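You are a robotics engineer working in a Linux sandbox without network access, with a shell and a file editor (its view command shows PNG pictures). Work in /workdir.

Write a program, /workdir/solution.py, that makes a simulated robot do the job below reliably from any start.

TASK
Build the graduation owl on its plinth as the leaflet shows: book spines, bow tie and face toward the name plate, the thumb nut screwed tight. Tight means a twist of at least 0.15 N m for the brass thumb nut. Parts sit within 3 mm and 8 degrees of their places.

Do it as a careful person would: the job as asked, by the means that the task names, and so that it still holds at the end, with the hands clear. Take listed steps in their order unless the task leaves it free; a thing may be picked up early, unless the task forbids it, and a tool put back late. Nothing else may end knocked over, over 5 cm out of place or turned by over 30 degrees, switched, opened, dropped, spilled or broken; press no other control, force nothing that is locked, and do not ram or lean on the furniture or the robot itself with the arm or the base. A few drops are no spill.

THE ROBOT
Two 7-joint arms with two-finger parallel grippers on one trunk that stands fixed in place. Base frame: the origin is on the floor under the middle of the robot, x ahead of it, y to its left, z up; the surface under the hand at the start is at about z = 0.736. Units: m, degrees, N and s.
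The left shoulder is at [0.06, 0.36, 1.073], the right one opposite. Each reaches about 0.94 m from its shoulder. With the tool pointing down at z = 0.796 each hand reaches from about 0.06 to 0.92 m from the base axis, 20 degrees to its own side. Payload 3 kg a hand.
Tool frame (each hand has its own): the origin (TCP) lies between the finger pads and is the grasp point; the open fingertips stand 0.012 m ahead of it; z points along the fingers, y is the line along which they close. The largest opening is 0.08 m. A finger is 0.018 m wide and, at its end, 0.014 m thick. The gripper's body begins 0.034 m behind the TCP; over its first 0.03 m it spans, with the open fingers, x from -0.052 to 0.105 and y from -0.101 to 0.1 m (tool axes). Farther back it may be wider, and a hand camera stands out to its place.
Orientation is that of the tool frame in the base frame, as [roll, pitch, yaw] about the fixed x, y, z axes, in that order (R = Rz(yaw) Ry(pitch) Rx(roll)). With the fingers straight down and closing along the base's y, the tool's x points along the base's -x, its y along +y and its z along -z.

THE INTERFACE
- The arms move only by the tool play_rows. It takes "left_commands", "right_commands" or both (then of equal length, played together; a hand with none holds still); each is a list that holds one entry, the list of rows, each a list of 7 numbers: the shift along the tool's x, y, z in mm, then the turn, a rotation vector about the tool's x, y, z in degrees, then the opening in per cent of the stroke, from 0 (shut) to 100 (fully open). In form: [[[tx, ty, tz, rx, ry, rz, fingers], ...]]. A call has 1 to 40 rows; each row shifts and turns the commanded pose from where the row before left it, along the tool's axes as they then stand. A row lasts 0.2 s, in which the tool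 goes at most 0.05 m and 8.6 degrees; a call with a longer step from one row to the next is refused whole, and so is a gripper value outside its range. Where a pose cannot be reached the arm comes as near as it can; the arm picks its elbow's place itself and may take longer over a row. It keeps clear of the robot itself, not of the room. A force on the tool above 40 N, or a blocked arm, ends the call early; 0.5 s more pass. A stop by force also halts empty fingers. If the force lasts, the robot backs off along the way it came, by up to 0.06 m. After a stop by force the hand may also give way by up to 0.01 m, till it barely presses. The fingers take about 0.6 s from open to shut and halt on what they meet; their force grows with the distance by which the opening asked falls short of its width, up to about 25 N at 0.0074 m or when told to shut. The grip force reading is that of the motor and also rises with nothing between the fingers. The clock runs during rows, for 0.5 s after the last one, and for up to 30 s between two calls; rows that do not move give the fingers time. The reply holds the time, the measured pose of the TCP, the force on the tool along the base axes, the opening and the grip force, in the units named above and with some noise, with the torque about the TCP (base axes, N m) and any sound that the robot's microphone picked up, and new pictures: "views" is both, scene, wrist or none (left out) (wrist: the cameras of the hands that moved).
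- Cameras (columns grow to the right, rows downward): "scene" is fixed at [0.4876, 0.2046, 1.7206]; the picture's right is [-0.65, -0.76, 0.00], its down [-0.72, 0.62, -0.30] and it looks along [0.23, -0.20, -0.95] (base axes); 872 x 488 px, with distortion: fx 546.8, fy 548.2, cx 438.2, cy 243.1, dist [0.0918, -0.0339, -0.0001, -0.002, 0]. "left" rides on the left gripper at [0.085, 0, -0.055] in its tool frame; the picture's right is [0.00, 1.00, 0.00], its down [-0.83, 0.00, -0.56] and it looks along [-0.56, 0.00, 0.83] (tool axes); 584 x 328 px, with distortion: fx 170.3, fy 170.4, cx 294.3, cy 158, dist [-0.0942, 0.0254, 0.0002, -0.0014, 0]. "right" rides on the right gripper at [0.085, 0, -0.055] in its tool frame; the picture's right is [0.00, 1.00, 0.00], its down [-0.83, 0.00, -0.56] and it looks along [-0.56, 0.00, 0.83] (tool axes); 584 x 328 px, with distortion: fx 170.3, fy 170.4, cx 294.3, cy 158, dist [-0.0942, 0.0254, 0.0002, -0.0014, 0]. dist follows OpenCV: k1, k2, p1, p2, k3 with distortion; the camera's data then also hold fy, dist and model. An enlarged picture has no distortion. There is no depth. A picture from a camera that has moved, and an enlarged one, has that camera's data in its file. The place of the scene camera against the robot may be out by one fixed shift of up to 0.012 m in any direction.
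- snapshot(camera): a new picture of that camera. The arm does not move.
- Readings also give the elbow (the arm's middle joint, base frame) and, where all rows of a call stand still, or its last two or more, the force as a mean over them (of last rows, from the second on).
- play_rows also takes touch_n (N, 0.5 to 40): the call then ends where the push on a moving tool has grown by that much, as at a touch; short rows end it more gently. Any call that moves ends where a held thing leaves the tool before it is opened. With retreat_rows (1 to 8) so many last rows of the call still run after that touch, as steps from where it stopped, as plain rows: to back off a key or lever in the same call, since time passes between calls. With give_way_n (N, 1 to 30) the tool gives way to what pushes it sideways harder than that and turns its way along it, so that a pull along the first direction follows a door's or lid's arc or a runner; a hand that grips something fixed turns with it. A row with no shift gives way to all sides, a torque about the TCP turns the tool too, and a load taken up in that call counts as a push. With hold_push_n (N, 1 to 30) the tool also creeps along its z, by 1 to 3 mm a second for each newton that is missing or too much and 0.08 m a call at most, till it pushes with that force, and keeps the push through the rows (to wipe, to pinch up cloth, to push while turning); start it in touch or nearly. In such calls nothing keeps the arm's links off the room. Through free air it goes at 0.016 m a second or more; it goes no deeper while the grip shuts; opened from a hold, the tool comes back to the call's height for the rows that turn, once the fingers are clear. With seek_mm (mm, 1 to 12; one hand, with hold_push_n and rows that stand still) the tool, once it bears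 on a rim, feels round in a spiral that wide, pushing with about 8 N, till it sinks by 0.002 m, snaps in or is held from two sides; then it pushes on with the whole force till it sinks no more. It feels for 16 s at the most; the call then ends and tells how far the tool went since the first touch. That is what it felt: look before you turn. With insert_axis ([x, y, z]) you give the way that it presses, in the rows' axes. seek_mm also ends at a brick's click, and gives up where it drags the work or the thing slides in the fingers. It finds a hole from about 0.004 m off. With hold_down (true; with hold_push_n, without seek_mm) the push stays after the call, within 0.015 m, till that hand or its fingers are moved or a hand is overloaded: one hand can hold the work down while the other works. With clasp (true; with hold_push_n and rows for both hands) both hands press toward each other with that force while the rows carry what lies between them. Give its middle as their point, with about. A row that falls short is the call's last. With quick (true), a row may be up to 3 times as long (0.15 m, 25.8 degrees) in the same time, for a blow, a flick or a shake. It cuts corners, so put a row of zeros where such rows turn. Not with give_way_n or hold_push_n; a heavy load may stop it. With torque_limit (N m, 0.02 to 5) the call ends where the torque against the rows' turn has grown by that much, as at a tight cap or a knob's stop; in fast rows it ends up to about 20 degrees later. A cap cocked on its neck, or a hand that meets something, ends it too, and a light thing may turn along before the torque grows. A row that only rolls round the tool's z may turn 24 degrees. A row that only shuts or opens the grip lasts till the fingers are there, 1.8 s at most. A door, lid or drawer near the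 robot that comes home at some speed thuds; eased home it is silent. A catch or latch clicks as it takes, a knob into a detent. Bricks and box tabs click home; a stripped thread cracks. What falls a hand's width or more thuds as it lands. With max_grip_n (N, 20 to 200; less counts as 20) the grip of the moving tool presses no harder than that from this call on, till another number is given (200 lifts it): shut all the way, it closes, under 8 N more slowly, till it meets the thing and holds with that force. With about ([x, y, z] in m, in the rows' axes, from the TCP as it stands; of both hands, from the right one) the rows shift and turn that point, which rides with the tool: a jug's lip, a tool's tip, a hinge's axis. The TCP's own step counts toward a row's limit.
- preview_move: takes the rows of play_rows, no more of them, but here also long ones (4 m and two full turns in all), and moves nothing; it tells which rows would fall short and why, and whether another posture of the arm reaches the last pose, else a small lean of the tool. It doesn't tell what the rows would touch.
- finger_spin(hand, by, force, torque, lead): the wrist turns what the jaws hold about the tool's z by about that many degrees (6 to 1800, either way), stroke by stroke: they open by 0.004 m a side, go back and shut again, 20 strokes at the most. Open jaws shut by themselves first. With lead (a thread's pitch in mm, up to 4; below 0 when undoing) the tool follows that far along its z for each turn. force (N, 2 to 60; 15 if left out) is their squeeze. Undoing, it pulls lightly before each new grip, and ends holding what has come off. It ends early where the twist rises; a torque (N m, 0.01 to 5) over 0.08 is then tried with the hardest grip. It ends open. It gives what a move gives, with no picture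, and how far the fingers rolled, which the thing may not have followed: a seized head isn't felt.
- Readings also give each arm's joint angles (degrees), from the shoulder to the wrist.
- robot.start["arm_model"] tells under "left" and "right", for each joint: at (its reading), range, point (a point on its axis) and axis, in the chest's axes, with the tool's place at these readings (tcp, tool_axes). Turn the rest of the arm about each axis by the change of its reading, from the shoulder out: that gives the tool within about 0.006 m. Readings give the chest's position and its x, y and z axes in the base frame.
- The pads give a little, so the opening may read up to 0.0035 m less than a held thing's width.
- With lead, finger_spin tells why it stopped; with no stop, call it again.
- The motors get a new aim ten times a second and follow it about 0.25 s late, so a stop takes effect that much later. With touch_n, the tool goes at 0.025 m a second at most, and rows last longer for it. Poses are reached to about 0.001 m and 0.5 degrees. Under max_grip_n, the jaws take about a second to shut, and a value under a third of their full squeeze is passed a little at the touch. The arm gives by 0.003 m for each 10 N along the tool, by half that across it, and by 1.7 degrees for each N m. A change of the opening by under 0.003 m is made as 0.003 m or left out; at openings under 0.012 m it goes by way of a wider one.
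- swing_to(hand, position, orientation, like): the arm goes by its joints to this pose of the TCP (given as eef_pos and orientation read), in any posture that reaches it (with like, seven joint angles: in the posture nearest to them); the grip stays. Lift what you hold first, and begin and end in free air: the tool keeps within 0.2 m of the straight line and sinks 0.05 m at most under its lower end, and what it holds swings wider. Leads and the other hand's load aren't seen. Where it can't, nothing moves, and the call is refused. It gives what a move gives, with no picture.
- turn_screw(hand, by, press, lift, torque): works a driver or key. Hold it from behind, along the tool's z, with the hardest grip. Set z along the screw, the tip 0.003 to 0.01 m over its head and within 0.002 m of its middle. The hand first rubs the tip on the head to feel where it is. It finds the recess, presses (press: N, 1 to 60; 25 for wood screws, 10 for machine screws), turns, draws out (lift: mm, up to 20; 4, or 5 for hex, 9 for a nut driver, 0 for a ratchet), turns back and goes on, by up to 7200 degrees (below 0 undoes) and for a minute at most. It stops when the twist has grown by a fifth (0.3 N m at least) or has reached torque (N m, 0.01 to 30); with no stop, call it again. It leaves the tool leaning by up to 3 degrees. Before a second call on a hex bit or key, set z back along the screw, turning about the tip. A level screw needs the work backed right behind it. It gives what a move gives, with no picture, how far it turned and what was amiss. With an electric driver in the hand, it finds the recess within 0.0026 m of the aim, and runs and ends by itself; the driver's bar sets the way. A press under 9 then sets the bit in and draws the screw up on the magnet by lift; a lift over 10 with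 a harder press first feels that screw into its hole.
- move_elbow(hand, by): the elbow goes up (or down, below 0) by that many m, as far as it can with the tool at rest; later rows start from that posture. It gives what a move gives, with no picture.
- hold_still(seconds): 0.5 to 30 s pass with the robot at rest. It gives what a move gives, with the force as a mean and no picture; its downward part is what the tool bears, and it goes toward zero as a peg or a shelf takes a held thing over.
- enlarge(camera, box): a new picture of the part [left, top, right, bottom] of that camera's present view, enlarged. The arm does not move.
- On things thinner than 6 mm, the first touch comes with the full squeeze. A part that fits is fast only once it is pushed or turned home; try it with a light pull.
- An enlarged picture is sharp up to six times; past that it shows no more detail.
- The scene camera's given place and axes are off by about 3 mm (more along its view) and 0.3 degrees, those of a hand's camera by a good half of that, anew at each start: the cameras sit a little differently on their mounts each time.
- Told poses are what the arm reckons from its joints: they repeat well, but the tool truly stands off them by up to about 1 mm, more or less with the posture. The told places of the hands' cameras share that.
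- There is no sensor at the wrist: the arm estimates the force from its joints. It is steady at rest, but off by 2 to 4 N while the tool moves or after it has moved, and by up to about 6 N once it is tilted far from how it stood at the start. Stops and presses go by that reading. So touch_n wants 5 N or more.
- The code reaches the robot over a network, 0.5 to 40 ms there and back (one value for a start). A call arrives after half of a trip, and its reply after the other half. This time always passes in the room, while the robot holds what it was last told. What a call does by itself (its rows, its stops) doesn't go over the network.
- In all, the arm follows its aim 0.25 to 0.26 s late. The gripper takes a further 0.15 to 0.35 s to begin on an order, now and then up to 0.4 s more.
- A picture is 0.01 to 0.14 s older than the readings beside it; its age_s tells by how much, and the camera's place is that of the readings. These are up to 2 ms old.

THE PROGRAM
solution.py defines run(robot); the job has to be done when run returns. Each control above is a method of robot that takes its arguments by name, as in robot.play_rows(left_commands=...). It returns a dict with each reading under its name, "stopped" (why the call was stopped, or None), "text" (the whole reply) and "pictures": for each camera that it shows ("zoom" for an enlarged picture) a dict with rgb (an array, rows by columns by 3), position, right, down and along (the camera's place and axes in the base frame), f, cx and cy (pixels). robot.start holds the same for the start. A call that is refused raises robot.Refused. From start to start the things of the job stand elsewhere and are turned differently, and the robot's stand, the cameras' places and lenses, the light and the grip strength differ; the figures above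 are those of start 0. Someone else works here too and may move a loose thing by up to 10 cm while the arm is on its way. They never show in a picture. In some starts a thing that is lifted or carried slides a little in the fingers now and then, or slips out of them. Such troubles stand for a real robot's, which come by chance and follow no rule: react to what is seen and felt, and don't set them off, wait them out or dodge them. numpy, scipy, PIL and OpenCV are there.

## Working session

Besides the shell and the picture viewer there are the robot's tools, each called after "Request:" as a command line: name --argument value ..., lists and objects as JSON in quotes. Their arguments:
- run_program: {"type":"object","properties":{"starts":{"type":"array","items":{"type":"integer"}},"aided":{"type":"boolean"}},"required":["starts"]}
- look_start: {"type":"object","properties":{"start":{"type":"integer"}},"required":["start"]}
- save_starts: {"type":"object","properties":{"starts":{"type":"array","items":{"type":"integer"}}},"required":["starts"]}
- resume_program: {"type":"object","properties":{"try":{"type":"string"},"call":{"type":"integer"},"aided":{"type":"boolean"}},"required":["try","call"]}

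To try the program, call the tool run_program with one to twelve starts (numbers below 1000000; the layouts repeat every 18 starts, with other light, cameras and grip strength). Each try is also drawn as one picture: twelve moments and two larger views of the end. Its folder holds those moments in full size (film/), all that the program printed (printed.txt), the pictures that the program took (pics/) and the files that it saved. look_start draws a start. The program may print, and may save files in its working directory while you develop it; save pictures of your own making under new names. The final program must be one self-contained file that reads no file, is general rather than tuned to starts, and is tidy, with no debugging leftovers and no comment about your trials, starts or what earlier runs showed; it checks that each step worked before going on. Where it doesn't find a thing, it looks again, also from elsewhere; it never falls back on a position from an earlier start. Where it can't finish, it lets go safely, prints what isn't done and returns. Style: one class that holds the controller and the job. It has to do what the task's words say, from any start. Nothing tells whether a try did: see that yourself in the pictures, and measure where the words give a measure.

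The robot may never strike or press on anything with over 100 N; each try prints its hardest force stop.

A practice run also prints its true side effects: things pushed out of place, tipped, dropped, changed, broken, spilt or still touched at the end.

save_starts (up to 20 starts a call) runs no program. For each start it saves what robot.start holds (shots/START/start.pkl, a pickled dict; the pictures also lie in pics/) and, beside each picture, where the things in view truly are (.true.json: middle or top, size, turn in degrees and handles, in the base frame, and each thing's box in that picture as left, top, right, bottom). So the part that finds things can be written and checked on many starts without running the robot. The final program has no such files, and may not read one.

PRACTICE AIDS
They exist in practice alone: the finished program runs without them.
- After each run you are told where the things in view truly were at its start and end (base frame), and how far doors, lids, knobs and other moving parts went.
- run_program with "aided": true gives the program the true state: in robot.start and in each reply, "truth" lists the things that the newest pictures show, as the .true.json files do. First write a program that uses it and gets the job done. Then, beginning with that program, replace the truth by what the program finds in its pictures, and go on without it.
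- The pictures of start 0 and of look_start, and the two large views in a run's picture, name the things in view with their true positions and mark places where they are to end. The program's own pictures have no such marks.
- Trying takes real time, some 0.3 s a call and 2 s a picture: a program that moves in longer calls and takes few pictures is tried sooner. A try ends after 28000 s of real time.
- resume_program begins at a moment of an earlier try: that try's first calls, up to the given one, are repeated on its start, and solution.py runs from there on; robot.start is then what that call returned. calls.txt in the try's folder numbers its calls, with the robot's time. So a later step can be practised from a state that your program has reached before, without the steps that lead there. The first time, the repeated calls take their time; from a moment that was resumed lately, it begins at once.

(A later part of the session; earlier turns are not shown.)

```bash
cd /workdir; cat src/f_job.py | sed -n 1,460p
```

```text
# ---------------------------------------------------------------- the job

STATIONS = [[(0.55, 0.33), (0.68, 0.2), (0.55, -0.28), (0.68, -0.08), (0.55, 0.02)],
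            [(0.72, -0.24), (0.52, -0.12), (0.73, 0.07), (0.52, 0.16), (0.72, 0.34), (0.58, 0.48)]]
POST_MARKS = [box(6, 6, (176, POST)) * MM, box(55, 42, (0, 14)) * MM]  # what to zoom in on
SLOT_MARKS = [box(22, 12, (52.5, 53)) * MM]
HOOK_MARKS = [box(24, (-42, -18), (58.5, 59)) * MM]
STILL = [0.0] * 6
TOUCH = 9  # N
SQUEEZE = 3.5  # mm by which the fingers are sent into a thing that they carry
SNUG, TWIST = 0.05, 0.2  # N m: the nut has come down; it is tight, with a margin
PITCH, FLAT = 1, 45  # mm a turn of the thread; degrees from one flat of the nut to the next
KNOT, KNOB = at(46.5, 0, 3), at(z=22.5)  # the tassel's knot, and the grip on the nut over its ring
PRESS = 8  # mm by which the hand is sent too low, to press with about 16 N
LOOK_AHEAD = {"red book": 4, "wing": 2, "second wing": 1, "collar": 5, "tassel": 2}  # parts to place the plinth for
UNCHECKED = 1.5  # the cost that a grip at a place is taken to have until it has been worked out
AWKWARD = 48  # the cost of a plan above which things are rearranged first


class OwlBuilder:
    """Moves the arms, keeps track of the things and builds the owl. A step that fails raises RuntimeError."""

    def __init__(self, robot):
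        self.robot, self.reading = robot, robot.start
        self.chest = shift(*robot.start["chest position"])
        self.arms = {hand: Record(model=model, shoulder=self.chest[:3, 3] + model["point"][1], aim=self.tool(hand),
                                  jaws=80, picture=None, mount=None, offset=np.zeros(3), tint=None)
                     for hand, model in robot.start["arm_model"].items() if hand in HANDS}
        self.known = {}  # poses of the things
        self.built = {}  # poses of the mounted parts on the plinth
        self.handled = set()  # things that have been in a hand
        self.suspects = set()  # things that have been looked for anew in this step
        self.tried = Counter()  # how often each grip has been tried in this step
        self.heading = None  # the hand that travelled last, and where to
        self.setbacks = []  # the headings at which this step has failed
        self.owl = SHAPES["plinth"]  # the plinth and the mounted parts as one shape
        self.tight = False
        self.held = None
        self.table = None
        self.wall = NEAREST_WALL
        self.sites = []  # places where the table is known to be, since things have lain there
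        self.clutter = np.zeros((0, 3))
        self.seats = dict(SEATS)

    # ------------------------------------------------------------ moving

    def tool(self, hand):
        pose = shift(*self.reading[hand + "_eef_pos"])
        pose[:3, :3] = Rotation.from_euler("xyz", self.reading[hand + "_orientation"], degrees=True).as_matrix()
        return pose

    def opening(self, hand):
        return self.reading[hand + "_opening"] / MM

    def effort(self, hand, tools):
        """The strain on an arm at tool poses; those that have led to trouble cost more."""
        failures = sum(near(tools, pose, 0.2, 25) for other, pose in self.setbacks if other == hand)
        return strain(hand, self.arms[hand].shoulder, tools, self.wall) + failures ** 2

    def exposure(self, points):
        """How far points lie out from the midst of the things, toward the table's edges."""
        low, high = np.min(self.sites, 0) + 0.06, np.max(self.sites, 0) - 0.06
        return norm(points[..., :2] - np.clip(points[..., :2], low, high), axis=-1)

    def play(self, hand, rows, **options):
        """Plays rows of shifts and turns, with the opening that the fingers are meant to have."""
        rows = [[float(value) for value in (*row, self.arms[hand].jaws / 0.8)] for row in rows]
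        for first in range(0, len(rows), 40):
            self.reading = self.robot.play_rows(**{hand + "_commands": [rows[first:first + 40]]}, **options)
            if self.reading["stopped"]:
                break

    def follow(self, hand, path, pace=45, **options):
        """Moves a hand along poses, by at most pace millimetres a row. Tells whether it got there."""
        arm = self.arms[hand]
        poses = [blend(arm.aim, self.tool(hand), 0.5) if len(path) else arm.aim]
        for goal in path:
            start, (way, angle) = poses[-1], gap(poses[-1], goal)
            count = int(max(way / (pace * MM), angle / 8.4)) + 1
            poses += [blend(start, goal, (k + 1) / count) for k in range(count)]
        steps = [inv(a) @ b for a, b in zip(poses, poses[1:])]
        self.play(hand, [[*step[:3, 3] / MM, *rotvec(step)] for step in steps] + [STILL] * 2, **options)
        arrived = not self.reading["stopped"] and near(self.tool(hand), poses[-1], 4 * MM, 3)
        arm.aim = poses[-1] if arrived else self.tool(hand)
        if self.held:
            self.note(self.held.name, self.tool(self.held.hand) @ self.held.pose)
            if "left the tool" in str(self.reading["stopped"]) or self.opening(self.held.hand) < 0.5 * self.held.width:
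                name, self.held = self.held.name, None
                self.forget(name)
                raise RuntimeError(f"the {name} has slipped out of the hand")
            if len(path) and hand == self.held.hand and self.opening(hand) < arm.jaws + SQUEEZE - 1:
                self.squeeze(hand)
        return arrived

    def reach(self, hand, path, **options):
        if not self.follow(hand, path, **options):
            raise RuntimeError(f"the {hand} hand did not get there ({self.reading['stopped'] or 'out of reach'})")

    def set_jaws(self, hand, opening):
        self.arms[hand].jaws = min(opening, 80)
        for _ in range(3):
            before = self.opening(hand)
            self.follow(hand, [])
            if min(abs(self.opening(hand) - other) for other in (before, self.arms[hand].jaws)) < 1.5:
                return

    def squeeze(self, hand):
        """Shuts the fingers on a thing, then eases them so that they cannot shoot it away."""
        self.set_jaws(hand, 0)
        if self.opening(hand) > 16:
            self.set_jaws(hand, self.opening(hand) - SQUEEZE)

    def forearm(self, hand, tool):
        """The forearm for a tool pose: as the arm stands if the hand is right over that, else with the elbow up."""
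        arm, way = self.arms[hand], (tool - self.tool(hand))[:3, 3]
        if not near(shift(z=-way[2]) @ tool, self.tool(hand), 0.02, 8):
            return FOREARM, forearm_pose(arm.shoulder, tool)
        _, points, axes = kinematics(arm.model, np.array(self.reading[hand + "_joint angles"]))
        pose, along = shift(*points[4] + way), axes[4] * np.sign(axes[4] @ (points[4] - points[3]))
        pose[:3, :3] = np.transpose([cross(axes[5], along), axes[5], along])
        return FOREARM, self.chest @ pose

    def arm_at(self, hand, tool, opening):
        return [(hand_shape(min(round(opening), 80)), tool), self.forearm(hand, tool)]

    def headroom(self, hand, tools, margin=12 * MM):
        """For each tool pose, the lowest height over it at which the arm and its load are clear."""
        if not self.table:
            return np.full(len(tools), HIGH)
        cloud, load = self.cloud(self.held and self.held.name), [self.held] * bool(self.held)
        jaws = hand_shape(min(round(max(self.opening(hand), self.arms[hand].jaws)), 80))
        return np.array([tool[2, 3] + max(
            0, rise_needed([self.forearm(hand, tool)], cloud, self.table.z, SWAY),
            rise_needed([(jaws, tool)] + [(SHAPES[held.name], tool @ held.pose) for held in load], cloud, self.table.z, margin))
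            for tool in tools])

    def forearm_rise(self, hand, tool, margin):
        """How far over a pose the tool has to stay for the forearm to be clear by a margin."""
        if not self.table:
            return 0
        return max(0, rise_needed([self.forearm(hand, tool)], self.cloud(self.held and self.held.name), self.table.z, margin))

    def toil(self, hand, way):
        """What it costs an arm to follow tool poses from its present posture."""
        miss, spare, elbows = rehearse(self.arms[hand].model, self.reading[hand + "_joint angles"], inv(self.chest) @ way)
        joints = np.array([placed(self.chest, elbows), way[:, :3, 3], way[:, :3, 3] - 0.207 * way[:, :3, 2]])
        crowded = crowding(hand, joints, self.wall).max(0)
        if crowded.max() > max(1.2, crowded[0] + 0.1):
            return np.inf
        return len(way) / 15 + miss.max() / (3 * MM) + max(0, 10 - spare.min()) / 4

    def best_way(self, hand, goal):
        """The easiest of a few ways from where a hand is to a pose, and its cost. A plinth had better stay upright."""
        options, frames = [], [np.eye(4)]
        if self.held and (self.held.hand, self.held.name) == (hand, "plinth"):
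            frames.insert(0, turn(rotvec(self.held.pose @ DOWN)))
        for rank, frame in enumerate(frames):
            for way in swings(self.tool(hand) @ frame, goal @ frame):
                way, bowed = way @ frame.T, way @ frame.T
                bowed[:, :2, 3] += (np.sin(np.linspace(0, np.pi, len(way)))[:, None] ** 2
                                    * ((0.65, 0.2 * SIDE[hand]) - way[len(way) // 2, :2, 3]))
                options += [(self.toil(hand, path[::2]) + 3 * rank + extra, path)
                            for path, extra in ((way, 0), (bowed, 1 + 40 / len(way)))]
                if options[0][0] < 2.5:
                    return options[0]
        return min(options, key=lambda option: option[0])

    def travel(self, hand, goal):
        """Takes a hand to a pose over all that is in the way; the other hand makes room."""
        if goal is not PARK[hand]:
            self.park(OTHER[hand])
        self.heading = hand, goal
        cost, way = self.best_way(hand, goal)
        if cost > 10:
            self.unwind(hand)
            cost, way = self.best_way(hand, goal)
        if cost > 30:
            raise RuntimeError(f"the {hand} hand has no free way")
        floor = ndimage.maximum_filter1d(self.headroom(hand, way), 5)
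        way[:, 2, 3] = np.minimum(np.maximum.accumulate(floor), np.maximum.accumulate(floor[::-1])[::-1])
        pace = 20 if self.held or way[:, 1, 3].max() > self.wall - 0.16 else 40
        doubt = self.forearm_rise(hand, goal, SWAY)
        self.reach(hand, [way[0], *way[::2], way[-1], shift(z=doubt) @ goal], pace=pace)
        self.raise_elbow(hand)
        if doubt:
            if self.forearm_rise(hand, goal, 0):
                raise RuntimeError(f"the {hand} forearm has no room")
            self.reach(hand, [goal], pace=15)

    def unwind(self, hand):
        """Lifts a hand and swings its arm back into the posture that it started in."""
        self.follow(hand, [shift(z=HIGH + 0.03 - self.tool(hand)[2, 3]) @ self.tool(hand)])
        if self.tool(hand)[2, 3] > HIGH - 0.04:
            self.reading = self.robot.swing_to(hand=hand, position=[0.64, 0.22 * SIDE[hand], HIGH + 0.03],
                                               orientation=[180, 0, 180], like=self.arms[hand].model["at"])
            self.arms[hand].aim = self.tool(hand)

    def raise_elbow(self, hand):
        """Brings an elbow that has swung far to a side back up, while the wrist is well bent."""
        angles = np.array(self.reading[hand + "_joint angles"])
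        points = kinematics(self.arms[hand].model, angles)[1]
        line, elbow = points[4] - points[1], points[3] - points[1]
        if unit(cross(line, elbow)) @ unit(cross(line, Z)) < 0.9 and angles[5] > 35:
            with suppress(self.robot.Refused):
                self.reading = self.robot.move_elbow(hand=hand, by=0.25)
            self.follow(hand, [self.arms[hand].aim])

    def park(self, hand):
        if not near(self.tool(hand), PARK[hand], 0.02, 10):
            self.travel(hand, PARK[hand])

    # ------------------------------------------------------------ looking

    def things(self, *but):
        return [(SHAPES[name], pose) for name, pose in self.known.items() if name not in but]

    def single_out(self, name):
        """The shape of a loose thing, and all the other things; the plinth takes its parts along."""
        return (self.owl, self.things(name, *self.built)) if name == "plinth" else (SHAPES.get(name), self.things(name))

    def cloud(self, but):
        """The tops of all that is on the table but for one loose thing."""
        return np.vstack([summit(self.single_out(but)[1]), self.clutter])

    def view(self, hand, picture, palette=PALETTE):
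        arm, tool = self.arms[hand], self.tool(hand)
        screens = [(fingers_shape(round(self.opening(hand))), tool)]
        return make_view(picture, tool[:3, :3] @ arm.offset, screens, arm.tint, palette)

    def overview(self, hand, sharp=True):
        """All that a hand's camera sees."""
        tiles = [self.robot.enlarge(camera=hand, box=[x, y, x + 220, y + 124])["pictures"]["zoom"]
                 for y in (0, 112) for x in (0, 182, 364) if sharp]
        return self.view(hand, panorama(self.robot.snapshot(camera=hand)["pictures"][hand], tiles))

    def pixels(self, hand, tool, points):
        """Where points lie in the whole picture of a hand's camera, for a pose of its tool."""
        arm = self.arms[hand]
        rays = placed(inv(tool @ shift(*arm.offset) @ arm.mount), points)
        rays[:, 2] = np.maximum(rays[:, 2], 0.4 * norm(rays, axis=1))
        return lens(arm.picture, rays)

    def zoom(self, hand, points, palette=GLARE):
        """An enlarged view of the surroundings of some points."""
        size = np.array(self.arms[hand].picture["rgb"].shape[1::-1])
        pixels = np.clip(self.pixels(hand, self.tool(hand), points), 0, size)
        extent = size * np.clip(((np.ptp(pixels, axis=0) * 1.1 + 16) / size).max(), 0.17, 1)
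        corner = np.clip((pixels.min(0) + pixels.max(0) - extent) / 2, 0, size - extent)
        frame = [int(value) for value in (*corner, *(corner + extent))]
        picture = self.robot.enlarge(camera=hand, box=frame)["pictures"]["zoom"]
        return self.view(hand, dict(picture, rgb=unclipped(picture["rgb"])), palette)

    def close_up(self, hand, name, palette=GLARE):
        return self.zoom(hand, placed(self.known[name], SHAPES[name].corners), palette)

    def calibrate(self, hand):
        """Learns how a camera sits on its hand from where it sees the fingertips."""
        arm = self.arms[hand]
        self.set_jaws(hand, 24)
        arm.picture, tool = self.robot.snapshot(camera=hand)["pictures"][hand], self.tool(hand)
        camera = np.eye(4)
        camera[:3] = np.transpose([arm.picture[key] for key in ("right", "down", "along", "position")])
        arm.mount, arm.tint = inv(tool) @ camera, make_view(panorama(arm.picture)).tint
        pads = pad_shape(self.opening(hand))
        view = self.zoom(hand, placed(tool, pads.corners))
        view.screens = []
        seen, share = max((fit(pads, tool @ at(0, y, z), [view], (3, 3, 3, 0.01, 0.01, 0.01), reach=3 * MM)
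                           for y in (-2, 0, 2) for z in (-2, 0, 2)), key=lambda pair: pair[1])
        if share > 0.2:
            arm.offset = -(inv(tool) @ seen)[:3, 3]
        self.set_jaws(hand, 80)

    def note(self, name, pose):
        """Keeps a measured pose; the plinth and the mounted parts go together."""
        if name in self.built:
            self.note("plinth", shift(*(pose - self.known[name])[:3, 3]) @ self.known["plinth"])
            self.built[name] = inv(self.known["plinth"]) @ pose
        elif name == "plinth":
            self.known.update({part: pose @ seat for part, seat in self.built.items()})
        self.known[name] = pose

    def forget(self, name):
        for lost in [name, *(self.built if name == "plinth" else ())]:
            self.known.pop(lost, None)

    def note_resting(self, name, pose):
        """Keeps a pose measured from close by. An untouched book corrects the height of the table and of all on it."""
        rise = pose[2, 3] - self.table.z
        if "book" in name and name not in self.handled and abs(rise) < 12 * MM:
            for other, place in list(self.known.items()):
                if abs(placed(place, SHAPES[other].corners)[:, 2].min() - self.table.z) < 0.1 * MM:
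                    self.note(other, shift(z=rise) @ place)
            self.table.z += rise
        self.note(name, settle(name, pose, self.table.z))

    def survey(self, *wanted):
        """Looks over the table till the wanted things are found, from more places if need be."""
        views = []
        for stations in STATIONS:
            for x, y in stations:
                hand = "left" if y > 0.05 else "right"
                if np.isfinite(self.effort(hand, shift(x, y, HIGH) @ DOWN)):
                    self.arms[hand].jaws = 80
                    self.travel(hand, shift(x, y, HIGH) @ DOWN)
                    if self.arms[hand].picture is None:
                        self.calibrate(hand)
                    views.append(self.overview(hand))
            height, rough = (self.table.z, False) if self.table else (table_height(views), True)
            if height is None:
                continue
            self.table = map_table(views, height)
            doubtful = self.identify(views)
            self.note_room(doubtful)
            for name in [name for name in self.known if "book" in name and rough][:1] + doubtful:
                self.examine(name)
            if all(name in self.known for name in ("plinth", *wanted)):
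                return
        if "plinth" not in self.known:
            raise RuntimeError("the plinth is not to be seen")

    def identify(self, views):
        """Finds the things in views of the table. Gives those that want a closer look."""
        doubtful = []
        for name in set(self.known) - {"leaflet", *self.built}:
            (form, others), pose = self.single_out(name), self.known[name]
            closest = best_views(views, pose[:3, 3])
            if name in self.suspects or norm(closest[0].position - pose[:3, 3]) < 0.48:
                quality, seen = grade(form, pose, closest, others, (3, 3, 0.01, 0.01, 0.01, 5))
                if quality < FOUND:
                    self.forget(name)
                elif not near(seen, pose, 4 * MM, 4):
                    self.note(name, seen)
        for name in SHAPES:
            if name not in self.known and name not in self.built:
                quality, pose = self.find(name, views)
                if quality > FAINT:
                    form, others = self.single_out(name)
                    pose, lead = facing(name, form, pose, views, others) if name in LOOK_ALIKE else (pose, np.inf)
                    self.note(name, settle(name, pose, self.table.z))
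                    fallen = name in self.handled and name in SEATS  # it may lie any way up
                    doubtful += [name] * bool(name != "leaflet" and (quality < 0.95 or lead < 200 or fallen))
        return doubtful

    def find(self, name, views):
        """The best candidate for a thing and its grade."""
        if name == "leaflet":
            return find_leaflet(views, self.table)
        (form, others), found, guesses = self.single_out(name), [(-1, None)], []
        if name == "tassel" and "stand" in self.known:
            guesses += [self.known["stand"] @ PEG @ turn(Z, yaw) for yaw in range(0, 360, 10)]
        if name in self.handled and name in SEATS and "plinth" in self.known:
            step = 10 if name == "tassel" else 360 if "wing" in name else 90
            guesses += [self.places(name)[0] @ turn(Z, yaw) @ at(z=4 * (name == "nut"))
                        for yaw in range(0, SYMMETRY.get(name, 360), step)]
        if guesses:
            found.append(locate(name, guesses, best_views(views, guesses[-1][:3, 3], 5), others, 3 * MM))
        for rests, handicap in ((RESTS[name][:1], 0), (RESTS[name][1:], 0.1)):
            if rests and max(quality for quality, _ in found) < (SURE if name in self.handled else FOUND + 0.05):
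                quality, pose = search(name, form, views, self.table, self.known, rests)
                found.append((quality - handicap, pose))
        return max(found, key=lambda pair: pair[0])

    def note_room(self, doubtful):
        """Takes what covers the table and is none of the known things for a low obstacle, higher
        in its middle, and the room for free to a little beyond the things that are sure."""
        unknown = self.table.covered & (widen(relief(self.things()), 15 * MM) == 0)
        unknown = ndimage.binary_opening(unknown, np.ones((9, 9)))
        inward = ndimage.distance_transform_edt(unknown) * CELL / MM
        heights = np.where(inward > np.where(self.table.bulky, 100, 28), 50, 32)
        self.clutter = np.dstack([GRID, self.table.z + heights * MM])[unknown][::3]
        for form, pose in self.things("leaflet", *doubtful):
            if pose[2, 3] < self.table.z + 0.05:
                self.wall = max(self.wall, placed(pose, form.corners)[:, 1].max() + 0.23)
                self.sites.append(pose[:2, 3])

    def hidden(self, hand, tool, points, *but):
        """The share of some points that a hand's camera would not see from a pose of its tool."""
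        arm = self.arms[hand]
        things = [(fingers_shape(round(self.opening(hand))), tool), *self.things(*but, self.held and self.held.name)]
        if self.held:
            things.append((SHAPES[self.held.name], tool @ self.held.pose))
        eye, pixels = (tool @ arm.mount)[:3, 3], self.pixels(hand, tool, points)
        outside = ((pixels < 10) | (pixels > np.array(arm.picture["rgb"].shape[1::-1]) - 10)).any(1)
        return (outside | (cast(things, eye, points - eye)[0] < 0.99)).mean()

    def look_at(self, name, bearing, dip=45):
        """A close view of a thing, as nearly as can be from a bearing in its own axes or the opposite one."""
        form, pose = SHAPES[name], self.known[name]
        points, middle = placed(pose, form.corners), placed(pose, form.middle[None])[0]
        wanted, options = (level(pose) @ turn(Z, bearing))[:3, 1], []
        for hand, arm in self.arms.items():
            back = shift(*-placed(arm.mount, np.array([(0, -0.2, 1)]) * (0.12 + 1.3 * form.radius))[0])
            tools = np.array([shift(*middle) @ turn(Z, yaw) @ DOWN @ turn(Y, dip - 67) @ back for yaw in range(0, 360, 15)])
            tools = tools[np.isfinite(self.effort(hand, tools))]
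            for tool, height in zip(tools, self.headroom(hand, tools, 20 * MM)):
                rise = height - tool[2, 3]
                tool = shift(z=rise) @ tool
                options.append((self.effort(hand, tool) + 4 * abs(tool[:3, 1] @ wanted) + 30 * rise
                                + 10 * self.hidden(hand, tool, points, name, *self.built)
                                + 3 * gap(tool, arm.aim)[0] + gap(tool, arm.aim)[1] / 100, hand, tool))
        cost, hand, tool = min(options, key=lambda option: option[0], default=(np.inf, None, None))
        if not np.isfinite(cost):
            return []
        self.travel(hand, tool)
        return [self.close_up(hand, name, PALETTE)]

    def examine(self, name):
        """Measures a thing from two sides, and forgets it if it is not there."""
        views = self.look_at(name, 30) + self.look_at(name, -30)
        if not views:
            return
        (form, others), pose = self.single_out(name), self.known[name]
        guesses = [pose @ turn(Z, yaw) for yaw in (-20, 0, 20)]
        if name in SEATS and "book" not in name:
            guesses += turned_about(name, placed(pose, form.solids[0].corners).mean(0)[:2], self.table.z, RESTS[name])
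        quality, pose = locate(name, guesses, views, others, 6 * MM, form)
        if quality < FOUND:
            self.forget(name)
        else:
            self.note_resting(name, pose)

    def miss(self, name):
        self.suspects.add(name)
        raise RuntimeError(f"the {name} is not where it was")

    def measure(self, name, views, slack=(4, 4, 1, 0.5, 0.5, 10), turns=(0,)):
        """Measures a thing near its known place."""
        form, others = SHAPES[name], self.things(name)
        starts = [self.known[name] @ turn(Z, yaw) for yaw in turns]
        quality, pose = max((grade(form, start, views, others, slack) for start in starts), key=lambda pair: pair[0])
        if quality < SURE:
            start = sweep(form, starts, views, 10 * MM, others)[0][1]
            quality, pose = max((quality, pose), grade(form, start, views, others, slack), key=lambda pair: pair[0])
        if quality < FOUND:
            self.miss(name)
        self.note(name, pose)

    def check_surroundings(self, hand, point):
        """Makes sure that the loose things round a point have not been moved."""
        view = self.overview(hand, sharp=False)
        for name in set(self.known) - {"leaflet", *self.built, *self.suspects}:
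            (form, others), pose = self.single_out(name), self.known[name]
            score, area = colour_score(form, pose, view, box(1, 1, 0)[::2] * 2 * MM, others)
            if norm(pose[:3, 3] - point) < 0.22 and area > form.radius ** 2 / 3 and score.max() < -0.3 * area:
                if grade(form, pose, [self.close_up(hand, name)], others, (3, 3, 1, 1, 1, 5))[0] < FOUND / 2:
                    self.miss(name)

    def screened(self, hand, tool, name, pose):
        """The share of a thing at a pose that other things hide from a hand's camera."""
        eye, skin = (tool @ self.arms[hand].mount)[:3, 3], SHAPES[name].skin
        return (cast(self.single_out(name)[1], eye, placed(pose, skin[::len(skin) // 150]) - eye)[0] < 0.95).mean()

    def check_grasp(self):
        """Measures the thing in the hand. Tells whether it has stayed put since the last look."""
        held = self.held
        form, tool, others = SHAPES[held.name], self.tool(held.hand), self.things(held.name)
        if self.screened(held.hand, tool, held.name, tool @ held.pose) > 0.4:
            return True
```

```bash
cd /workdir; sed -n 460,790p src/f_job.py
```

```text
            return True
        views = [self.close_up(held.hand, held.name)]

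        def attempt(start, slack):
            quality, pose = grade(form, tool @ start, views, others, slack, 3 * MM, tool)
            way, angle = gap(inv(tool) @ pose, held.prior)
            return quality - 0.015 * (max(0, angle - 3) + max(0, way / MM - 3)), inv(tool) @ pose

        quality, pose = attempt(held.prior, (1, 1, 1, 1.5, 3, 2))
        if quality < held.quality - 0.15 or not near(pose, held.prior, 1.5 * MM, 3):
            sinks = [shift(*-tool[2, :3] * depth * MM) for depth in (0, 4, 8)]
            starts = [pose] + [sink @ turn(Y, angle) @ held.prior for sink in sinks for angle in (-24, -12, 0, 12, 24)]
            loose, slid = max((attempt(start, (4, 1, 4, 4, 12, 4)) for start in starts), key=lambda pair: pair[0])
            if loose > max(quality, FOUND - 0.1) + 0.1:
                quality, pose, held.prior = loose, slid, slid
        held.quality = quality
        if quality < FAINT:
            raise RuntimeError(f"the {held.name} has turned in the hand")
        tip, degrees = (at(TAB, 0, 30), 6) if "wing" in held.name else (np.eye(4), 2.5)
        steady, held.pose = near(pose @ tip, held.pose @ tip, 1.2 * MM, degrees), pose
        self.note(held.name, tool @ pose)
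        return steady

    def sight(self, over, name, marks):
        """Measures a thing from two places beside a pose of the loaded hand, with the same turn of
        the hand, and then takes the hand there. Each of the marks is a set of points to zoom in on."""
        hand, views, rays = self.held.hand, [], []
        tool, spot = over @ inv(self.held.pose), placed(self.known[name], marks[0])
        tools = np.array([shift(*move * MM) @ tool for move in lathe([(35, 15), (60, 15), (85, 25), (60, 50)], 12)])
        tools[:, 2, 3] = self.headroom(hand, tools)
        eyes = (tools @ self.arms[hand].mount)[:, :3, 3] - spot.mean(0)
        costs = (self.effort(hand, tools) + 20 * norm(eyes, axis=1) + 20 * self.exposure(tools[:, :3, 3])
                 + [15 * self.hidden(hand, option, spot, name) for option in tools])
        for _ in range(2):
            best = np.argmin(costs + sum(12 * np.maximum(0.7 - norm(unit(eyes) - ray, axis=1), 0) for ray in rays))
            rays.append(unit(eyes[best]))
            self.travel(hand, tools[best])
            for mark in marks:
                views.append(self.zoom(hand, placed(self.known[name], mark)))
                views[-1].screens.append((SHAPES[self.held.name], self.known[self.held.name]))
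        self.measure(name, views, (3, 3, 2, 0.2, 0.2, 4))
        self.check_grasp()
        return views

    # ------------------------------------------------------------ planning

    def elbow_room(self, hand, tool, width, cloud):
        """What it costs to have the hand at a pose among other things, and how wide it may open there."""
        for cost, extra, margin in ((0, 14, 7), (2, 11, 4), (5, 8, 1.5)):
            if rise_needed(self.arm_at(hand, tool, width + extra), cloud, self.table.z - margin * MM, margin * MM) <= 0:
                return cost, width + extra
        return np.inf, width + extra

    def fall(self, hand, tool, width, cloud):
        """How far above a pose the hand has to stop and let go, to keep clear."""
        return max(0, rise_needed([(PALM, tool)], cloud, self.table.z, 3 * MM), *(
            rise_needed(self.arm_at(hand, tool, opening), cloud, self.table.z, MM) for opening in (width, width + 12)))

    def contortion(self, hand, tool):
        """What it costs an arm to come down to a tool pose from its first posture; 0 if no joint nears its end."""
        model, over, best = self.arms[hand].model, at(z=100) @ tool, np.inf
        for way in swings(self.chest @ kinematics(model, np.array(model["at"]))[0], over):
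            miss, spare, _ = rehearse(model, model["at"], inv(self.chest) @ [*way[::2], blend(over, tool, 0.5), tool])
            best = min(best, max(0, miss[-3:].max() / MM - 2) + max(0, 4 - spare[-3:, 3:].min()))
            if not best:
                break
        return best

    def free_spots(self, name, count):
        """Well spread, handy places on the bare table with room for a thing."""
        own = widen(relief([(SHAPES[name], self.known[name])]), 8 * MM) > 0
        taken = relief(self.single_out(name)[1]) > 0
        room = ndimage.distance_transform_edt((self.table.bare | own & (not self.held)) & ~taken) * CELL
        merit = np.minimum(room, 0.09) - 0.25 * abs(GRID[..., 0] - 0.66) - 0.08 * abs(GRID[..., 1])
        needed, out = min(norm(np.ptp(SHAPES[name].corners, axis=0)[:2]) / 2, 0.05) + 12 * MM, self.exposure(GRID)
        merit = np.where((room > needed) & (out < 0.14), merit - 0.3 * out - np.maximum(out - 0.06, 0), -np.inf)
        spots = []
        while len(spots) < count and np.isfinite(merit.max()):
            spots.append(GRID[np.unravel_index(merit.argmax(), merit.shape)])
            merit[norm(GRID - spots[-1], axis=-1) < 0.08] = -np.inf
        return spots

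    def stops(self, name):
        """Places where a part may be put down to be gripped anew, and what each costs."""
        wing, upright = "wing" in name, max(RESTS[name][name == "tassel":], key=lambda rest: rest[2, 2])
        rests = list(zip(RESTS[name][1:], (3, 2))) if wing else [(upright, 0)]  # a wing: tab up or down
        places = [(self.known["stand"] @ at(0, -30, 58) @ hook, 1) for hook in HOOKS if wing and "stand" in self.known]
        places += [(place, price + 40 * self.exposure(spot)) for spot in self.free_spots(name, 5)
                   for rest, price in rests for place in turned_about(name, spot, self.table.z, [rest])[::2]]
        return [place for place, _ in places], [price for _, price in places]

    def rate(self, grips, places):
        """For each place of a thing, each hand and each grip: the arm's effort there and on its way up."""
        places, poses = np.reshape(places, (-1, 4, 4)), np.array([grip.pose for grip in grips])
        lowest = np.transpose([(placed(grip.pose, hand_shape(min(80, round(grip.width + 8))).corners)
                                @ places[:, 2, :3].T).min(0) + places[:, 2, 3] for grip in grips])
        place, grip = np.nonzero(lowest > self.table.z)
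        tools, costs = places[place] @ poses[grip], np.full((len(places), 2, len(grips)), np.inf)
        lifted = tools.copy()
        lifted[:, 2, 3] = self.table.z + (POST + 40) * MM
        for side, hand in enumerate(HANDS):
            costs[place, side, grip] = np.maximum(self.effort(hand, tools), self.effort(hand, lifted))
        return costs.reshape(len(places), 2 * len(grips))

    def plan(self, name, goals, grips=None):
        """The cheapest way to bring a thing to one of some poses: its cost and its first move.
        What hinders a grip at a place is worked out only once it lies on the cheapest route."""
        held, cloud = self.held, self.cloud(name)
        grips = list(grips or GRIPS[name]) + ([Record(pose=inv(held.pose), width=held.width, cost=0)] if held else [])
        options = [(hand, grip) for hand in HANDS for grip in grips]
        gripping = np.array([grip.cost + 3 * self.tried[hand, id(grip)] for hand, grip in options], float)
        places, checked = [self.known[name], *goals], set()
        costs = self.rate(grips, places) + UNCHECKED
        if held:
            costs[0] = [0 if hand == held.hand and grip is grips[-1] else np.inf for hand, grip in options]
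            gripping[len(grips) - 1::len(grips)] = np.inf
            checked.add((0, costs[0].argmin()))
        ends, direct = 1 + len(goals), True
        while True:
            cost, route = cheapest_route(costs[0] + (0 if held else gripping), costs[ends:], costs[1:ends], gripping)
            if direct and cost > REGRIP + 3 * UNCHECKED:
                stops, prices = self.stops(name)
                costs = np.vstack([costs, self.rate(grips, stops) + np.reshape(prices, (-1, 1)) / 2 + UNCHECKED])
                places, direct = places + stops, False
                continue
            if not np.isfinite(cost):
                return Record(cost=cost)
            visits = [0] + [ends + stop for _, stop in route[:-1]] + [1 + route[-1][1]]
            fresh = {(place, option) for k, (option, _) in enumerate(route) for place in visits[k:k + 2]} - checked
            if not fresh:
                hand, grip = options[route[0][0]]
                return Record(cost=cost, hand=hand, grip=grip, goal=places[visits[1]], last=len(route) == 1)
            for place, option in fresh:
                hand, grip = options[option]
                fits = held and grip is grips[-1] or slips_over(self.single_out(name)[0], places[place], grip)
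                final = place < ends and places[place] is not places[0]
                costs[place, option] += (self.hindrance(name, places[place], hand, grip, cloud, final) - UNCHECKED
                                         if fits else np.inf)
            checked |= fresh

    def hindrance(self, name, place, hand, grip, cloud, final):
        """What the things around and the ends of the joints add to the cost of a grip on a thing at a place."""
        tool = place @ grip.pose
        if final and name == "nut" and tool[2, 2] > -0.997:
            return np.inf
        if final and "wing" in name and not self.held:  # it turns a little as it is gripped: keep well off the post
            cloud = np.vstack([cloud, placed(self.known["plinth"], lathe([(10, 176), (8, POST + 6)]) * MM)])
        if final:
            fall = self.fall(hand, tool, grip.width, cloud) / MM
            cost = fall / FALLS.get(name, 3) if fall < LONGEST_FALLS.get(name, 70) - (0 if self.held else 2) else np.inf
        else:
            cost = self.elbow_room(hand, tool, grip.width, cloud)[0]
        if cost < 50:
            cost += 20 * max(0, self.screened(hand, at(z=20) @ tool, name, at(z=20) @ place) - 0.1 - 0.3 * final * ("wing" not in name))
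            cost += self.contortion(hand, tool) if self.effort(hand, tool) > 0.7 else 0
        return cost

    # ------------------------------------------------------------ handling

    def approach(self, name, hand, grip):
        """Looks at a thing and puts the open fingers round it, unless it is too far from where it was taken to be."""
        planned, views = self.known[name], []
        self.arms[hand].jaws = min(80, self.elbow_room(hand, planned @ grip.pose, grip.width, self.cloud(name))[1])
        self.travel(hand, at(z=100) @ planned @ grip.pose)
        self.check_surroundings(hand, planned[:3, 3])
        slack = (4, 4, 2, 4, 4, 10) if "wing" in name or planned[2, 2] < 0.999 else (4, 4, 2, 0.5, 0.5, 10)
        views.append(self.close_up(hand, name))
        self.measure(name, views, slack, (-10, 0, 10))
        if not near(self.known[name], planned, 7 * MM, 15):
            return False
        self.travel(hand, at(z=45) @ self.known[name] @ grip.pose)
        views.append(self.close_up(hand, name))
        self.measure(name, views, slack, (-6, 0, 6))
        if grade(SHAPES[name], self.known[name], views[1:], self.things(name), (1, 1, 1, 1, 1, 2))[0] < FAINT:
            self.miss(name)
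        self.note_resting(name, self.known[name])
        self.tried[hand, id(grip)] += 1
        if np.isinf(self.elbow_room(hand, at(z=1) @ self.known[name] @ grip.pose, grip.width, self.cloud(name))[0]):
            return False
        self.reach(hand, [at(z=height) @ self.known[name] @ grip.pose for height in (30, 0)], touch_n=TOUCH)
        return True

    def pick(self, name, hand, grip):
        """Grips a thing and lifts it."""
        if not self.approach(name, hand, grip):
            return
        pose = self.known[name]
        self.squeeze(hand)
        self.handled.add(name)
        width, prior = self.opening(hand) + 1, inv(self.tool(hand)) @ pose
        if 3.5 < width < grip.width + 5:
            self.held = Record(name=name, hand=hand, width=width, prior=prior, pose=prior, quality=SURE)
        if not self.held or width < grip.width - 5:
            raise RuntimeError(f"the fingers did not close on the {name} as they should")
        self.table.bare |= widen(relief([(SHAPES[name], pose)], self.table.z + 5 * MM), 5 * MM) > 0
        self.reach(hand, [at(z=20) @ pose @ grip.pose], pace=8)
        self.check_grasp()

    def lower(self, goal, height, touch=TOUCH):
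        """Brings the held thing gently to a height in millimetres over a pose, or till it touches.
        Gives the height that it got to."""
        self.follow(self.held.hand, [at(z=height) @ goal @ inv(self.held.pose)], touch_n=touch)
        return (self.known[self.held.name][2, 3] - goal[2, 3]) / MM

    def hover(self, goal, height):
        """Holds the thing in the hand exactly over a pose."""
        self.travel(self.held.hand, at(z=height + 6) @ goal @ inv(self.held.pose))
        for _ in range(4):
            steady = self.check_grasp()
            self.reach(self.held.hand, [at(z=height) @ goal @ inv(self.held.pose)], pace=5)
            if steady:
                return

    def release(self, extra=11):
        """Opens the fingers by some millimetres and lifts the hand off the thing."""
        held, self.held = self.held, None
        self.set_jaws(held.hand, held.width + extra)
        self.reach(held.hand, [at(z=45) @ self.tool(held.hand)], pace=15)

    def put_down(self, goal):
        """Sets the held thing on the table, or a wing in the stand."""
        name = self.held.name
        if placed(goal, SHAPES[name].corners)[:, 2].min() > self.table.z + 8 * MM:
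            return self.insert("stand", inv(self.known["stand"]) @ goal, HOOK_MARKS, 14, 8)
        self.hover(goal, 8)
        if self.lower(goal, 0) > 4:
            raise RuntimeError(f"something is in the way of the {name}")
        self.release()
        self.note(name, goal)

    def insert(self, base, seat, marks, entry, depth):
        """Lowers the held part to its seat on another thing. It meets that thing at a height entry
        over the seat, and has found its way in once it is lower by depth; both in millimetres.
        The part stays in the hand if that, on a close look, has no room to set it down."""
        held = self.held
        for _ in range(3):
            self.sight(at(z=entry + 5) @ self.known[base] @ seat, base, marks)
            goal = self.known[base] @ seat
            self.hover(goal, entry + 4)
            stop = self.fall(held.hand, goal @ inv(held.pose), held.width, self.cloud(held.name)) / MM
            if stop >= LONGEST_FALLS.get(held.name, 70):
                return
            inside = max(entry - depth, stop)
            if self.lower(goal, inside) < inside + 2 and self.check_grasp():
                if self.lower(goal, stop) > stop + 10:  # it binds till it has turned a little in the fingers
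                    self.lower(goal, stop, 2 * TOUCH)
                self.release()
                self.known[held.name] = goal
                return
            self.reach(held.hand, [at(z=entry + 12) @ goal @ inv(held.pose)], pace=10)
        raise RuntimeError(f"the {held.name} does not go onto the {base}")

    def screw_on(self, seat):
        """Sets the held nut on the end of the thread and screws it down."""
        self.sight(at(z=14) @ self.known["plinth"] @ seat, "plinth", POST_MARKS)
        goal = self.known["plinth"] @ seat
        self.hover(goal, 12)
        self.lower(goal, 6, 5)
        hand, self.held, self.known["nut"] = self.held.hand, None, goal
        self.tighten(hand)

    def tighten(self, hand):
        """Screws the nut between the fingers down, with the tassel in its place. It is tight once it has twice
        running borne the twist asked for without following: it forces the jaws apart or takes the owl along."""
        for tolerance in (3.5, 4, 5, 6.5):
            self.spin_down(hand)
            self.view_tassel(hand)
            if near(self.built["tassel"], OWL["tassel"], 5 * MM, tolerance):
                break
            self.straddle(hand, KNOB)
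            self.spin(hand, by=-150, lead=-PITCH)
            self.straighten_tassel(hand)
            self.straddle(hand, KNOB)
        else:
            raise RuntimeError("the tassel does not stay in its place")
        signs = 0
        for _ in range(14):
            twist, spread = self.nip_up(hand)
            signs = (signs + 1) * ((self.follow_owl(hand) > FLAT / 3 or spread > 0.8) and twist > TWIST)
            self.tight = signs == 2
            if self.tight:
                return self.reach(hand, [at(z=35) @ self.tool(hand)], pace=15)
        raise RuntimeError("the nut does not get tight")

    def spin(self, hand, **how):
        self.reading = self.robot.finger_spin(hand=hand, force=15, **how)
        self.arms[hand].aim, self.arms[hand].jaws = self.tool(hand), 36

    def spin_down(self, hand):
        """Spins the nut till its twist rises twice running or the owl turns along."""
        arm, stops = self.arms[hand], 0
        for _ in range(20):
            self.spin(hand, by=40 if stops else 450, torque=SNUG, lead=PITCH)
            stops = (stops + 1) * ("twist" in self.reading["text"])
            if self.follow_owl(hand) > 30 or stops == 2:
                return
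            over = (self.known["tassel"] @ KNOB - arm.aim)[:3, 3]
            self.follow(hand, [shift(*over) @ level(arm.aim @ DOWN) @ DOWN])
        raise RuntimeError("the nut does not come down the thread")

    def nip_up(self, hand):
        """Turns the nut on by one flat while the fingertips, on both sides of the tassel's cord, press the
        owl to the table. They lean, so that their ridges cannot catch under the nut. Gives the twist felt
        and the millimetres by which the jaws moved."""
        arm, middle = self.arms[hand], self.known["tassel"] @ at(z=14)
        strokes = [[middle @ turn(Z, yaw + side * FLAT / 2) @ DOWN @ turn(Y, lean) for side in (1, -1)]
                   for yaw in (0, 180) for lean in (20, -20)]
        start = min(strokes, key=lambda ends: sum(min(self.effort(hand, end), 9) + self.best_way(hand, end)[0]
                                                  for end in ends))[0]
        sink, screw = np.kron(np.eye(2), -start[2, :3])
        self.travel(hand, at(z=25) @ start)
        self.reach(hand, [at(z=6) @ start], touch_n=TOUCH)
        self.follow(hand, [start], pace=4)
        self.play(hand, [PRESS / 2 * sink] * 2)
        arm.jaws = 0
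        self.play(hand, [STILL] * 3)
        torques, openings = [], []
        for _ in range(5):
            self.play(hand, [FLAT / 10 * screw] * 2)
            torques.append(self.reading[hand + "_wrist_torque"][2])
            openings.append(self.opening(hand))
        arm.jaws = 36
        self.play(hand, [STILL] * 4)
        twist = max(torques) - self.reading[hand + "_wrist_torque"][2]
        self.play(hand, [-4 * screw, STILL, -2 * PRESS * sink])  # rubs the board back on its play
        arm.aim = self.tool(hand)
        return twist, np.ptp(openings)

    def straddle(self, hand, place):
        """Brings the open fingers down on both sides of a place on the tassel."""
        tools = [self.known["tassel"] @ place @ turn(Z, yaw) @ DOWN for yaw in (0, 180)]
```

```bash
cd /workdir; sed -n 790,1080p src/f_job.py
```

```text
        tools = [self.known["tassel"] @ place @ turn(Z, yaw) @ DOWN for yaw in (0, 180)]
        tool = min(tools, key=lambda tool: min(self.effort(hand, tool), 9) + self.best_way(hand, tool)[0])
        self.travel(hand, at(z=30) @ tool)
        self.reach(hand, [tool], touch_n=TOUCH)

    def view_tassel(self, hand):
        self.straddle(hand, at(25, 0, 55))
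        self.follow_owl(hand)

    def straighten_tassel(self, hand):
        """Leads the tassel back to its place, with its knot loosely between the fingers."""
        self.view_tassel(hand)
        self.straddle(hand, at(3, 0, 4) @ KNOT)
        for opening in (23, 19, 15.5, 12):
            self.set_jaws(hand, opening)
        start, goal = self.known["tassel"], self.places("tassel")[0]
        self.reach(hand, [blend(start, goal, share / 4) @ inv(start) @ self.arms[hand].aim for share in range(5)], pace=2)
        self.set_jaws(hand, 36)
        self.note("tassel", goal)

    def follow_owl(self, hand):
        """Measures the owl and its tassel anew under a hand at the nut. Gives the degrees that the owl has turned."""
        before, tassel, nut = self.known["plinth"], self.known["tassel"], [(SHAPES["nut"], self.known["nut"])]
        views = [self.overview(hand, sharp=False), self.zoom(hand, placed(tassel, lathe([(50, 0)]) * MM))]
        swing = max(range(-180, 180, 4), key=lambda yaw: agreement(SHAPES["tassel"], tassel @ turn(Z, yaw), views, nut,
                                                                   50)[0] / MM ** 2 - abs(yaw) / 3)
        guesses = [before @ turn(Z, swing + yaw) for yaw in range(-88, 90, 4)]
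        guess = max(guesses, key=lambda pose: agreement(self.owl, pose, views, nut, 50)[0])
        self.note("plinth", level(fit(self.owl, guess, views, (4, 4, 0.1, 0.1, 0.1, 5), nut, 6 * MM)[0]))
        self.known["nut"] = self.known["plinth"] @ OWL["nut"]
        tassel = shift(*(self.known["tassel"] - tassel)[:3, 3]) @ level(tassel) @ turn(Z, swing)
        quality, seen = grade(SHAPES["tassel"], tassel, views, self.things("tassel"), (2, 2, 1, 0.1, 0.1, 4))
        if quality > FOUND:
            x, y, _ = (inv(tassel) @ seen @ KNOT)[:3, 3]
            self.note("tassel", tassel @ turn(Z, np.degrees(np.arctan2(y, x))))
        return gap(before, self.known["plinth"])[1]

    def mount(self, goal):
        """Puts the held part in its place on the owl and checks it there, unless the hand has no room."""
        name, hand, seat = self.held.name, self.held.hand, inv(self.known["plinth"]) @ goal
        if "wing" in name:
            self.insert("body", inv(OWL["body"]) @ seat, SLOT_MARKS, 14, 8)
        elif name == "nut":
            self.screw_on(seat)
        else:
            self.insert("plinth", seat, POST_MARKS, POST - seat[2, 3] / MM, 27)
        if self.held:
            return
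        self.measure(name, [self.close_up(hand, name)], (1, 1, 3, 3, 3, 5))
        if not self.accept(name):
            raise RuntimeError(f"the {name} does not sit in its place")

    def accept(self, name):
        """Counts a part as mounted if it was last seen in its place."""
        middle = shift(*SHAPES[name].middle * ("wing" in name))
        place = inv(self.known["plinth"]) @ self.known[name] @ middle
        for seat in self.seats[name]:
            if near(place, seat @ middle, 3.5 * MM, PLAY.get(name, 7)) and (self.tight or name != "nut"):
                self.built[name] = seat
                self.note("plinth", self.known["plinth"])
                self.owl = owl_shape(self.built)
                return True
        return False

    def set_aside(self):
        """Lays the held thing on a free spot, turned so that it comes to lie well."""
        held, cloud = self.held, self.cloud(self.held.name)
        spots = [shift(*spot, self.table.z) @ turn(Z, yaw) for spot in self.free_spots(held.name, 8)
                 for yaw in range(0, 360, 30)]
        tools, costs = landings(held.name, held.pose)
        tools = np.reshape(spots, (-1, 1, 4, 4)) @ tools
        costs = costs + self.effort(held.hand, tools) + np.linspace(0, 3, len(spots))[:, None]
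        for tool in tools[np.isfinite(costs)][np.argsort(costs[np.isfinite(costs)])]:
            if self.elbow_room(held.hand, tool, held.width + 9, cloud)[0] < 3 and not self.contortion(held.hand, tool):
                self.travel(held.hand, at(z=30) @ tool)
                self.lower(tool @ held.pose, 0, 6)
                self.release(20)
                return self.forget(held.name)
        raise RuntimeError(f"there is no room to lay the {held.name} down")

    def recover(self):
        """Gets the hands clear and empty after a failed step."""
        for hand in HANDS:
            if not self.held and self.arms[hand].jaws < self.opening(hand) - 1:
                self.set_jaws(hand, self.opening(hand) + 10)
            if self.tool(hand)[2, 3] < HIGH - 0.06:
                self.follow(hand, [at(z=50) @ self.tool(hand)], pace=15)
        if self.held:
            self.set_aside()

    # ------------------------------------------------------------ the steps

    def bring(self, name, goals, limit=np.inf):
        """Gets a thing into a hand that can take it to one of the poses that goals() gives, by way of other
        places if it has to be gripped anew. Gives that pose, or None where the way costs more than a limit."""
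        for _ in range(14):
            if name not in self.known:
                self.survey(name)
            if name not in self.known:
                raise RuntimeError(f"the {name} is not to be seen")
            move = self.plan(name, goals())
            if self.held and np.isinf(move.cost):
                self.set_aside()
            elif not self.held and move.cost >= limit:
                return None
            elif not self.held:
                self.pick(name, move.hand, move.grip)
            elif move.last:
                return move.goal
            else:
                self.put_down(move.goal)
                limit -= REGRIP
        raise RuntimeError(f"the {name} could not be gripped well")

    def places(self, name):
        return [self.known["plinth"] @ seat for seat in self.seats[name]]

    def add(self, name):
        """Mounts a part; where that is awkward, other things are moved first."""
        if name in self.known:
            if name == "nut" and near(self.known[name], self.places(name)[0], 12 * MM, 180):
                move = self.plan(name, [self.known[name]], seating_grips(name))
                if np.isfinite(move.cost) and self.approach(name, move.hand, move.grip):
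                    self.tighten(move.hand)
            if self.accept(name):
                return
        limit = AWKWARD
        for _ in range(8):
            goal = self.bring(name, lambda: self.places(name), limit)
            up = self.known[name][2]
            if goal is not None:
                self.mount(goal)
            elif np.isinf(limit) or max(up[2], up[0] * ("wing" in name)) < 0.85:
                self.fish_out(name)
            elif not (self.clear_way(self.loose(name), name, self.places(name)) or self.bring_in_reach(name, "nut")):
                limit = np.inf
            if name in self.built:
                return
        raise RuntimeError(f"no grip takes the {name} to its place")

    def shift_to(self, name, goals):
        """Puts a thing at one of some poses on the table, if it can."""
        goal = self.bring(name, lambda: goals) if goals else None
        if goal is not None:
            self.put_down(goal)
        return goal is not None

    def loose(self, but):
        return [name for name in SEATS if name in self.known and name not in (but, *self.built)]

    def plan_without(self, others, name, goals, grips=None):
        """The plan for a part if some other things were not there."""
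        known = dict(self.known)
        for other in others:
            self.forget(other)
        move = self.plan(name, goals, grips)
        self.known = known
        return move

    def arm_in(self, name, move):
        """The arm at the beginning and at the end of a move."""
        return [piece for pose in (self.known[name], move.goal)
                for piece in self.arm_at(move.hand, pose @ move.grip.pose, move.grip.width + 14)]

    def clear_way(self, others, name, goals, grips=None):
        """Moves the one of some things that hinders a good grip on a part most. Tells whether it did."""
        move = self.plan_without(others, name, goals, grips)
        if move.cost >= (np.inf if grips else AWKWARD):
            return False
        arm = self.arm_in(name, move)
        others = [other for other in others if meets(arm, other, self.known[other], 7 * MM)]
        return any(self.shift_to(other, [place for place in self.stops(other)[0] if not meets(arm, other, place)])
                   for other in sorted(others, key=lambda other: self.plan_without([other], name, goals, grips).cost))

    def fish_out(self, name):
        """Picks up anyhow a part that has tipped over or is hemmed in, and lays it down better.
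        Where no grip is free, a neighbour is moved away first."""
        goals, grips = [self.known[name]], list(makeshift_grips(name, self.known[name], self.table.z))
        move = self.plan(name, goals, grips)
        if np.isfinite(move.cost):
            self.pick(name, move.hand, move.grip)
        elif not self.clear_way(self.loose(name) + ["plinth"] * ("tassel" not in self.built), name, goals, grips):
            raise RuntimeError(f"no grip is free on the {name}")
        if self.held:
            self.set_aside()

    def outlook(self, place, names, limit=np.inf):
        """What it would cost, up to a limit, to mount some parts in turn with the plinth at a place."""
        known, built, total = dict(self.known), dict(self.built), 0
        for name in names:
            if total < limit:
                self.note("plinth", place)
                cost = self.plan(name, self.places(name)).cost
                if cost > AWKWARD:  # it helps if only loose parts are in the way, or if it can at least be fetched
                    cost = min(cost, AWKWARD + self.plan_without(self.loose(name), name, self.places(name)).cost,
                               2 * AWKWARD + self.plan(name, [self.known[name]]).cost)
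                total += min(cost, 3 * AWKWARD)
                self.built[name] = self.seats[name][0]
        self.known, self.built = known, built
        return total

    def haulage(self, place, cloud):
        """What it costs to carry the plinth to a place: the farther and higher, and the more cramped there, the more."""
        here, form = self.known["plinth"], SHAPES["plinth"]
        rise = rise_needed([(form, blend(here, place, share)) for share in np.linspace(0, 1, 7)], cloud, self.table.z, 12 * MM)
        way, angle = gap(here, place)
        return (REGRIP + 200 * rise + 30 * way + angle / 60 + 60 * self.exposure(place[:3, 3])
                + 4 * (rise_needed([(form, place)], cloud, 0, 30 * MM) > 0))

    def bring_in_reach(self, *names):
        """Turns or moves the plinth by its post if that makes some parts much easier to mount. Tells whether it did."""
        if "tassel" in self.built:
            return False
        here, cloud = self.known["plinth"], self.cloud("plinth")
        names = [name for name in names if name in self.known and name not in self.built]
        spots = [here[:2, 3] - (back, 0) for back in (0, 0.02, 0.04)] + self.free_spots("plinth", 8)
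        places = np.array([here] + [place for spot in spots for place in turned_about("plinth", spot, self.table.z, [np.eye(4)])
                                    if rise_needed([(SHAPES["plinth"], place)], cloud, 0, 8 * MM) <= 0])
        moving = np.array([0] + [self.haulage(place, cloud) for place in places[1:]])
        hopes, doubts, costs = moving.copy(), np.zeros(len(places)), np.full(len(places), np.inf)
        for name in names:
            fetch = self.plan_without(["plinth", *self.loose(name)], name, [self.known[name]])
            arm = self.arm_in(name, fetch) if np.isfinite(fetch.cost) else []
            doubts += [15 * meets(arm, "plinth", place) for place in places]
            grips = seating_grips(name)
            ends = self.rate(grips, places @ self.seats[name][0]) + [grip.cost for grip in grips] * 2
            hopes += np.minimum((ends + np.minimum(self.rate(grips, self.known[name]), 8)).min(1), 100)
        best = 0
        for _ in range(11):
            cost = moving[best] + self.plan("plinth", [places[best]]).cost if best else 0
            costs[best] = cost + self.outlook(places[best], names, costs.min() - cost)
            doubts += min(costs[best] - hopes[best], 100) * (0.2 * near(places, places[best], 0.09, 360)
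                                                             + 0.8 * near(places, places[best], 0.05, 40))
            untried = np.flatnonzero(np.isinf(costs) & (hopes + 6 < costs.min()))
            if not len(untried):
                break
            best = untried[np.argmin((hopes + doubts)[untried])]
        return bool(costs.argmin()) and self.shift_to("plinth", [places[costs.argmin()]])

    def pair_wings(self, *wings):
        """Settles which wing goes to which side, and first."""
        if not all(wing in self.known for wing in wings):
            raise RuntimeError("a wing is not to be seen")
        costs = np.minimum([[self.plan(wing, [self.known["plinth"] @ seat]).cost for seat in SEATS[wing]]
                            for wing in wings], 100)
        sides = (0, 1) if np.trace(costs) <= np.trace(costs[::-1]) else (1, 0)
        order = np.argsort(costs[(0, 1), sides])
        self.known.update(zip(wings, [self.known[wings[k]] for k in order]))
        self.seats.update(zip(wings, [[SEATS["wing"][sides[k]]] for k in order]))

    def persist(self, step, *names):
        """Tries a step on some parts several times, with a new look at everything in between."""
        self.suspects.clear()
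        self.tried.clear()
        self.setbacks.clear()
        for attempt in range(12):
            try:
                if attempt:
                    self.recover()
                    self.survey(*names)
                return step(*names)
            except Exception as trouble:
                print(f"Trouble: {trouble}.")
                self.setbacks += [self.heading] * bool(self.heading)
        raise RuntimeError("a step failed too often")

    def withdraw(self):
        """Lays down what is still in a hand and takes both hands away."""
        with suppress(Exception):
            self.recover()
        for hand in HANDS:
            with suppress(Exception):
                self.park(hand)

    def build(self):
        parts = list(SEATS)
        with suppress(Exception):
            self.persist(self.survey, *parts)
            for number, name in enumerate(parts):
                if name == "wing":
                    self.persist(self.pair_wings, "wing", "second wing")
                if name in LOOK_AHEAD:
                    self.persist(self.bring_in_reach, *parts[number:number + LOOK_AHEAD[name]])
                self.persist(self.add, name)
        self.withdraw()
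        missing = [name for name in parts if name not in self.built]
        print(f"Not done: {', '.join(missing)}." if missing else "The owl is built and its nut is tight.")


def run(robot):
    OwlBuilder(robot).build()
```

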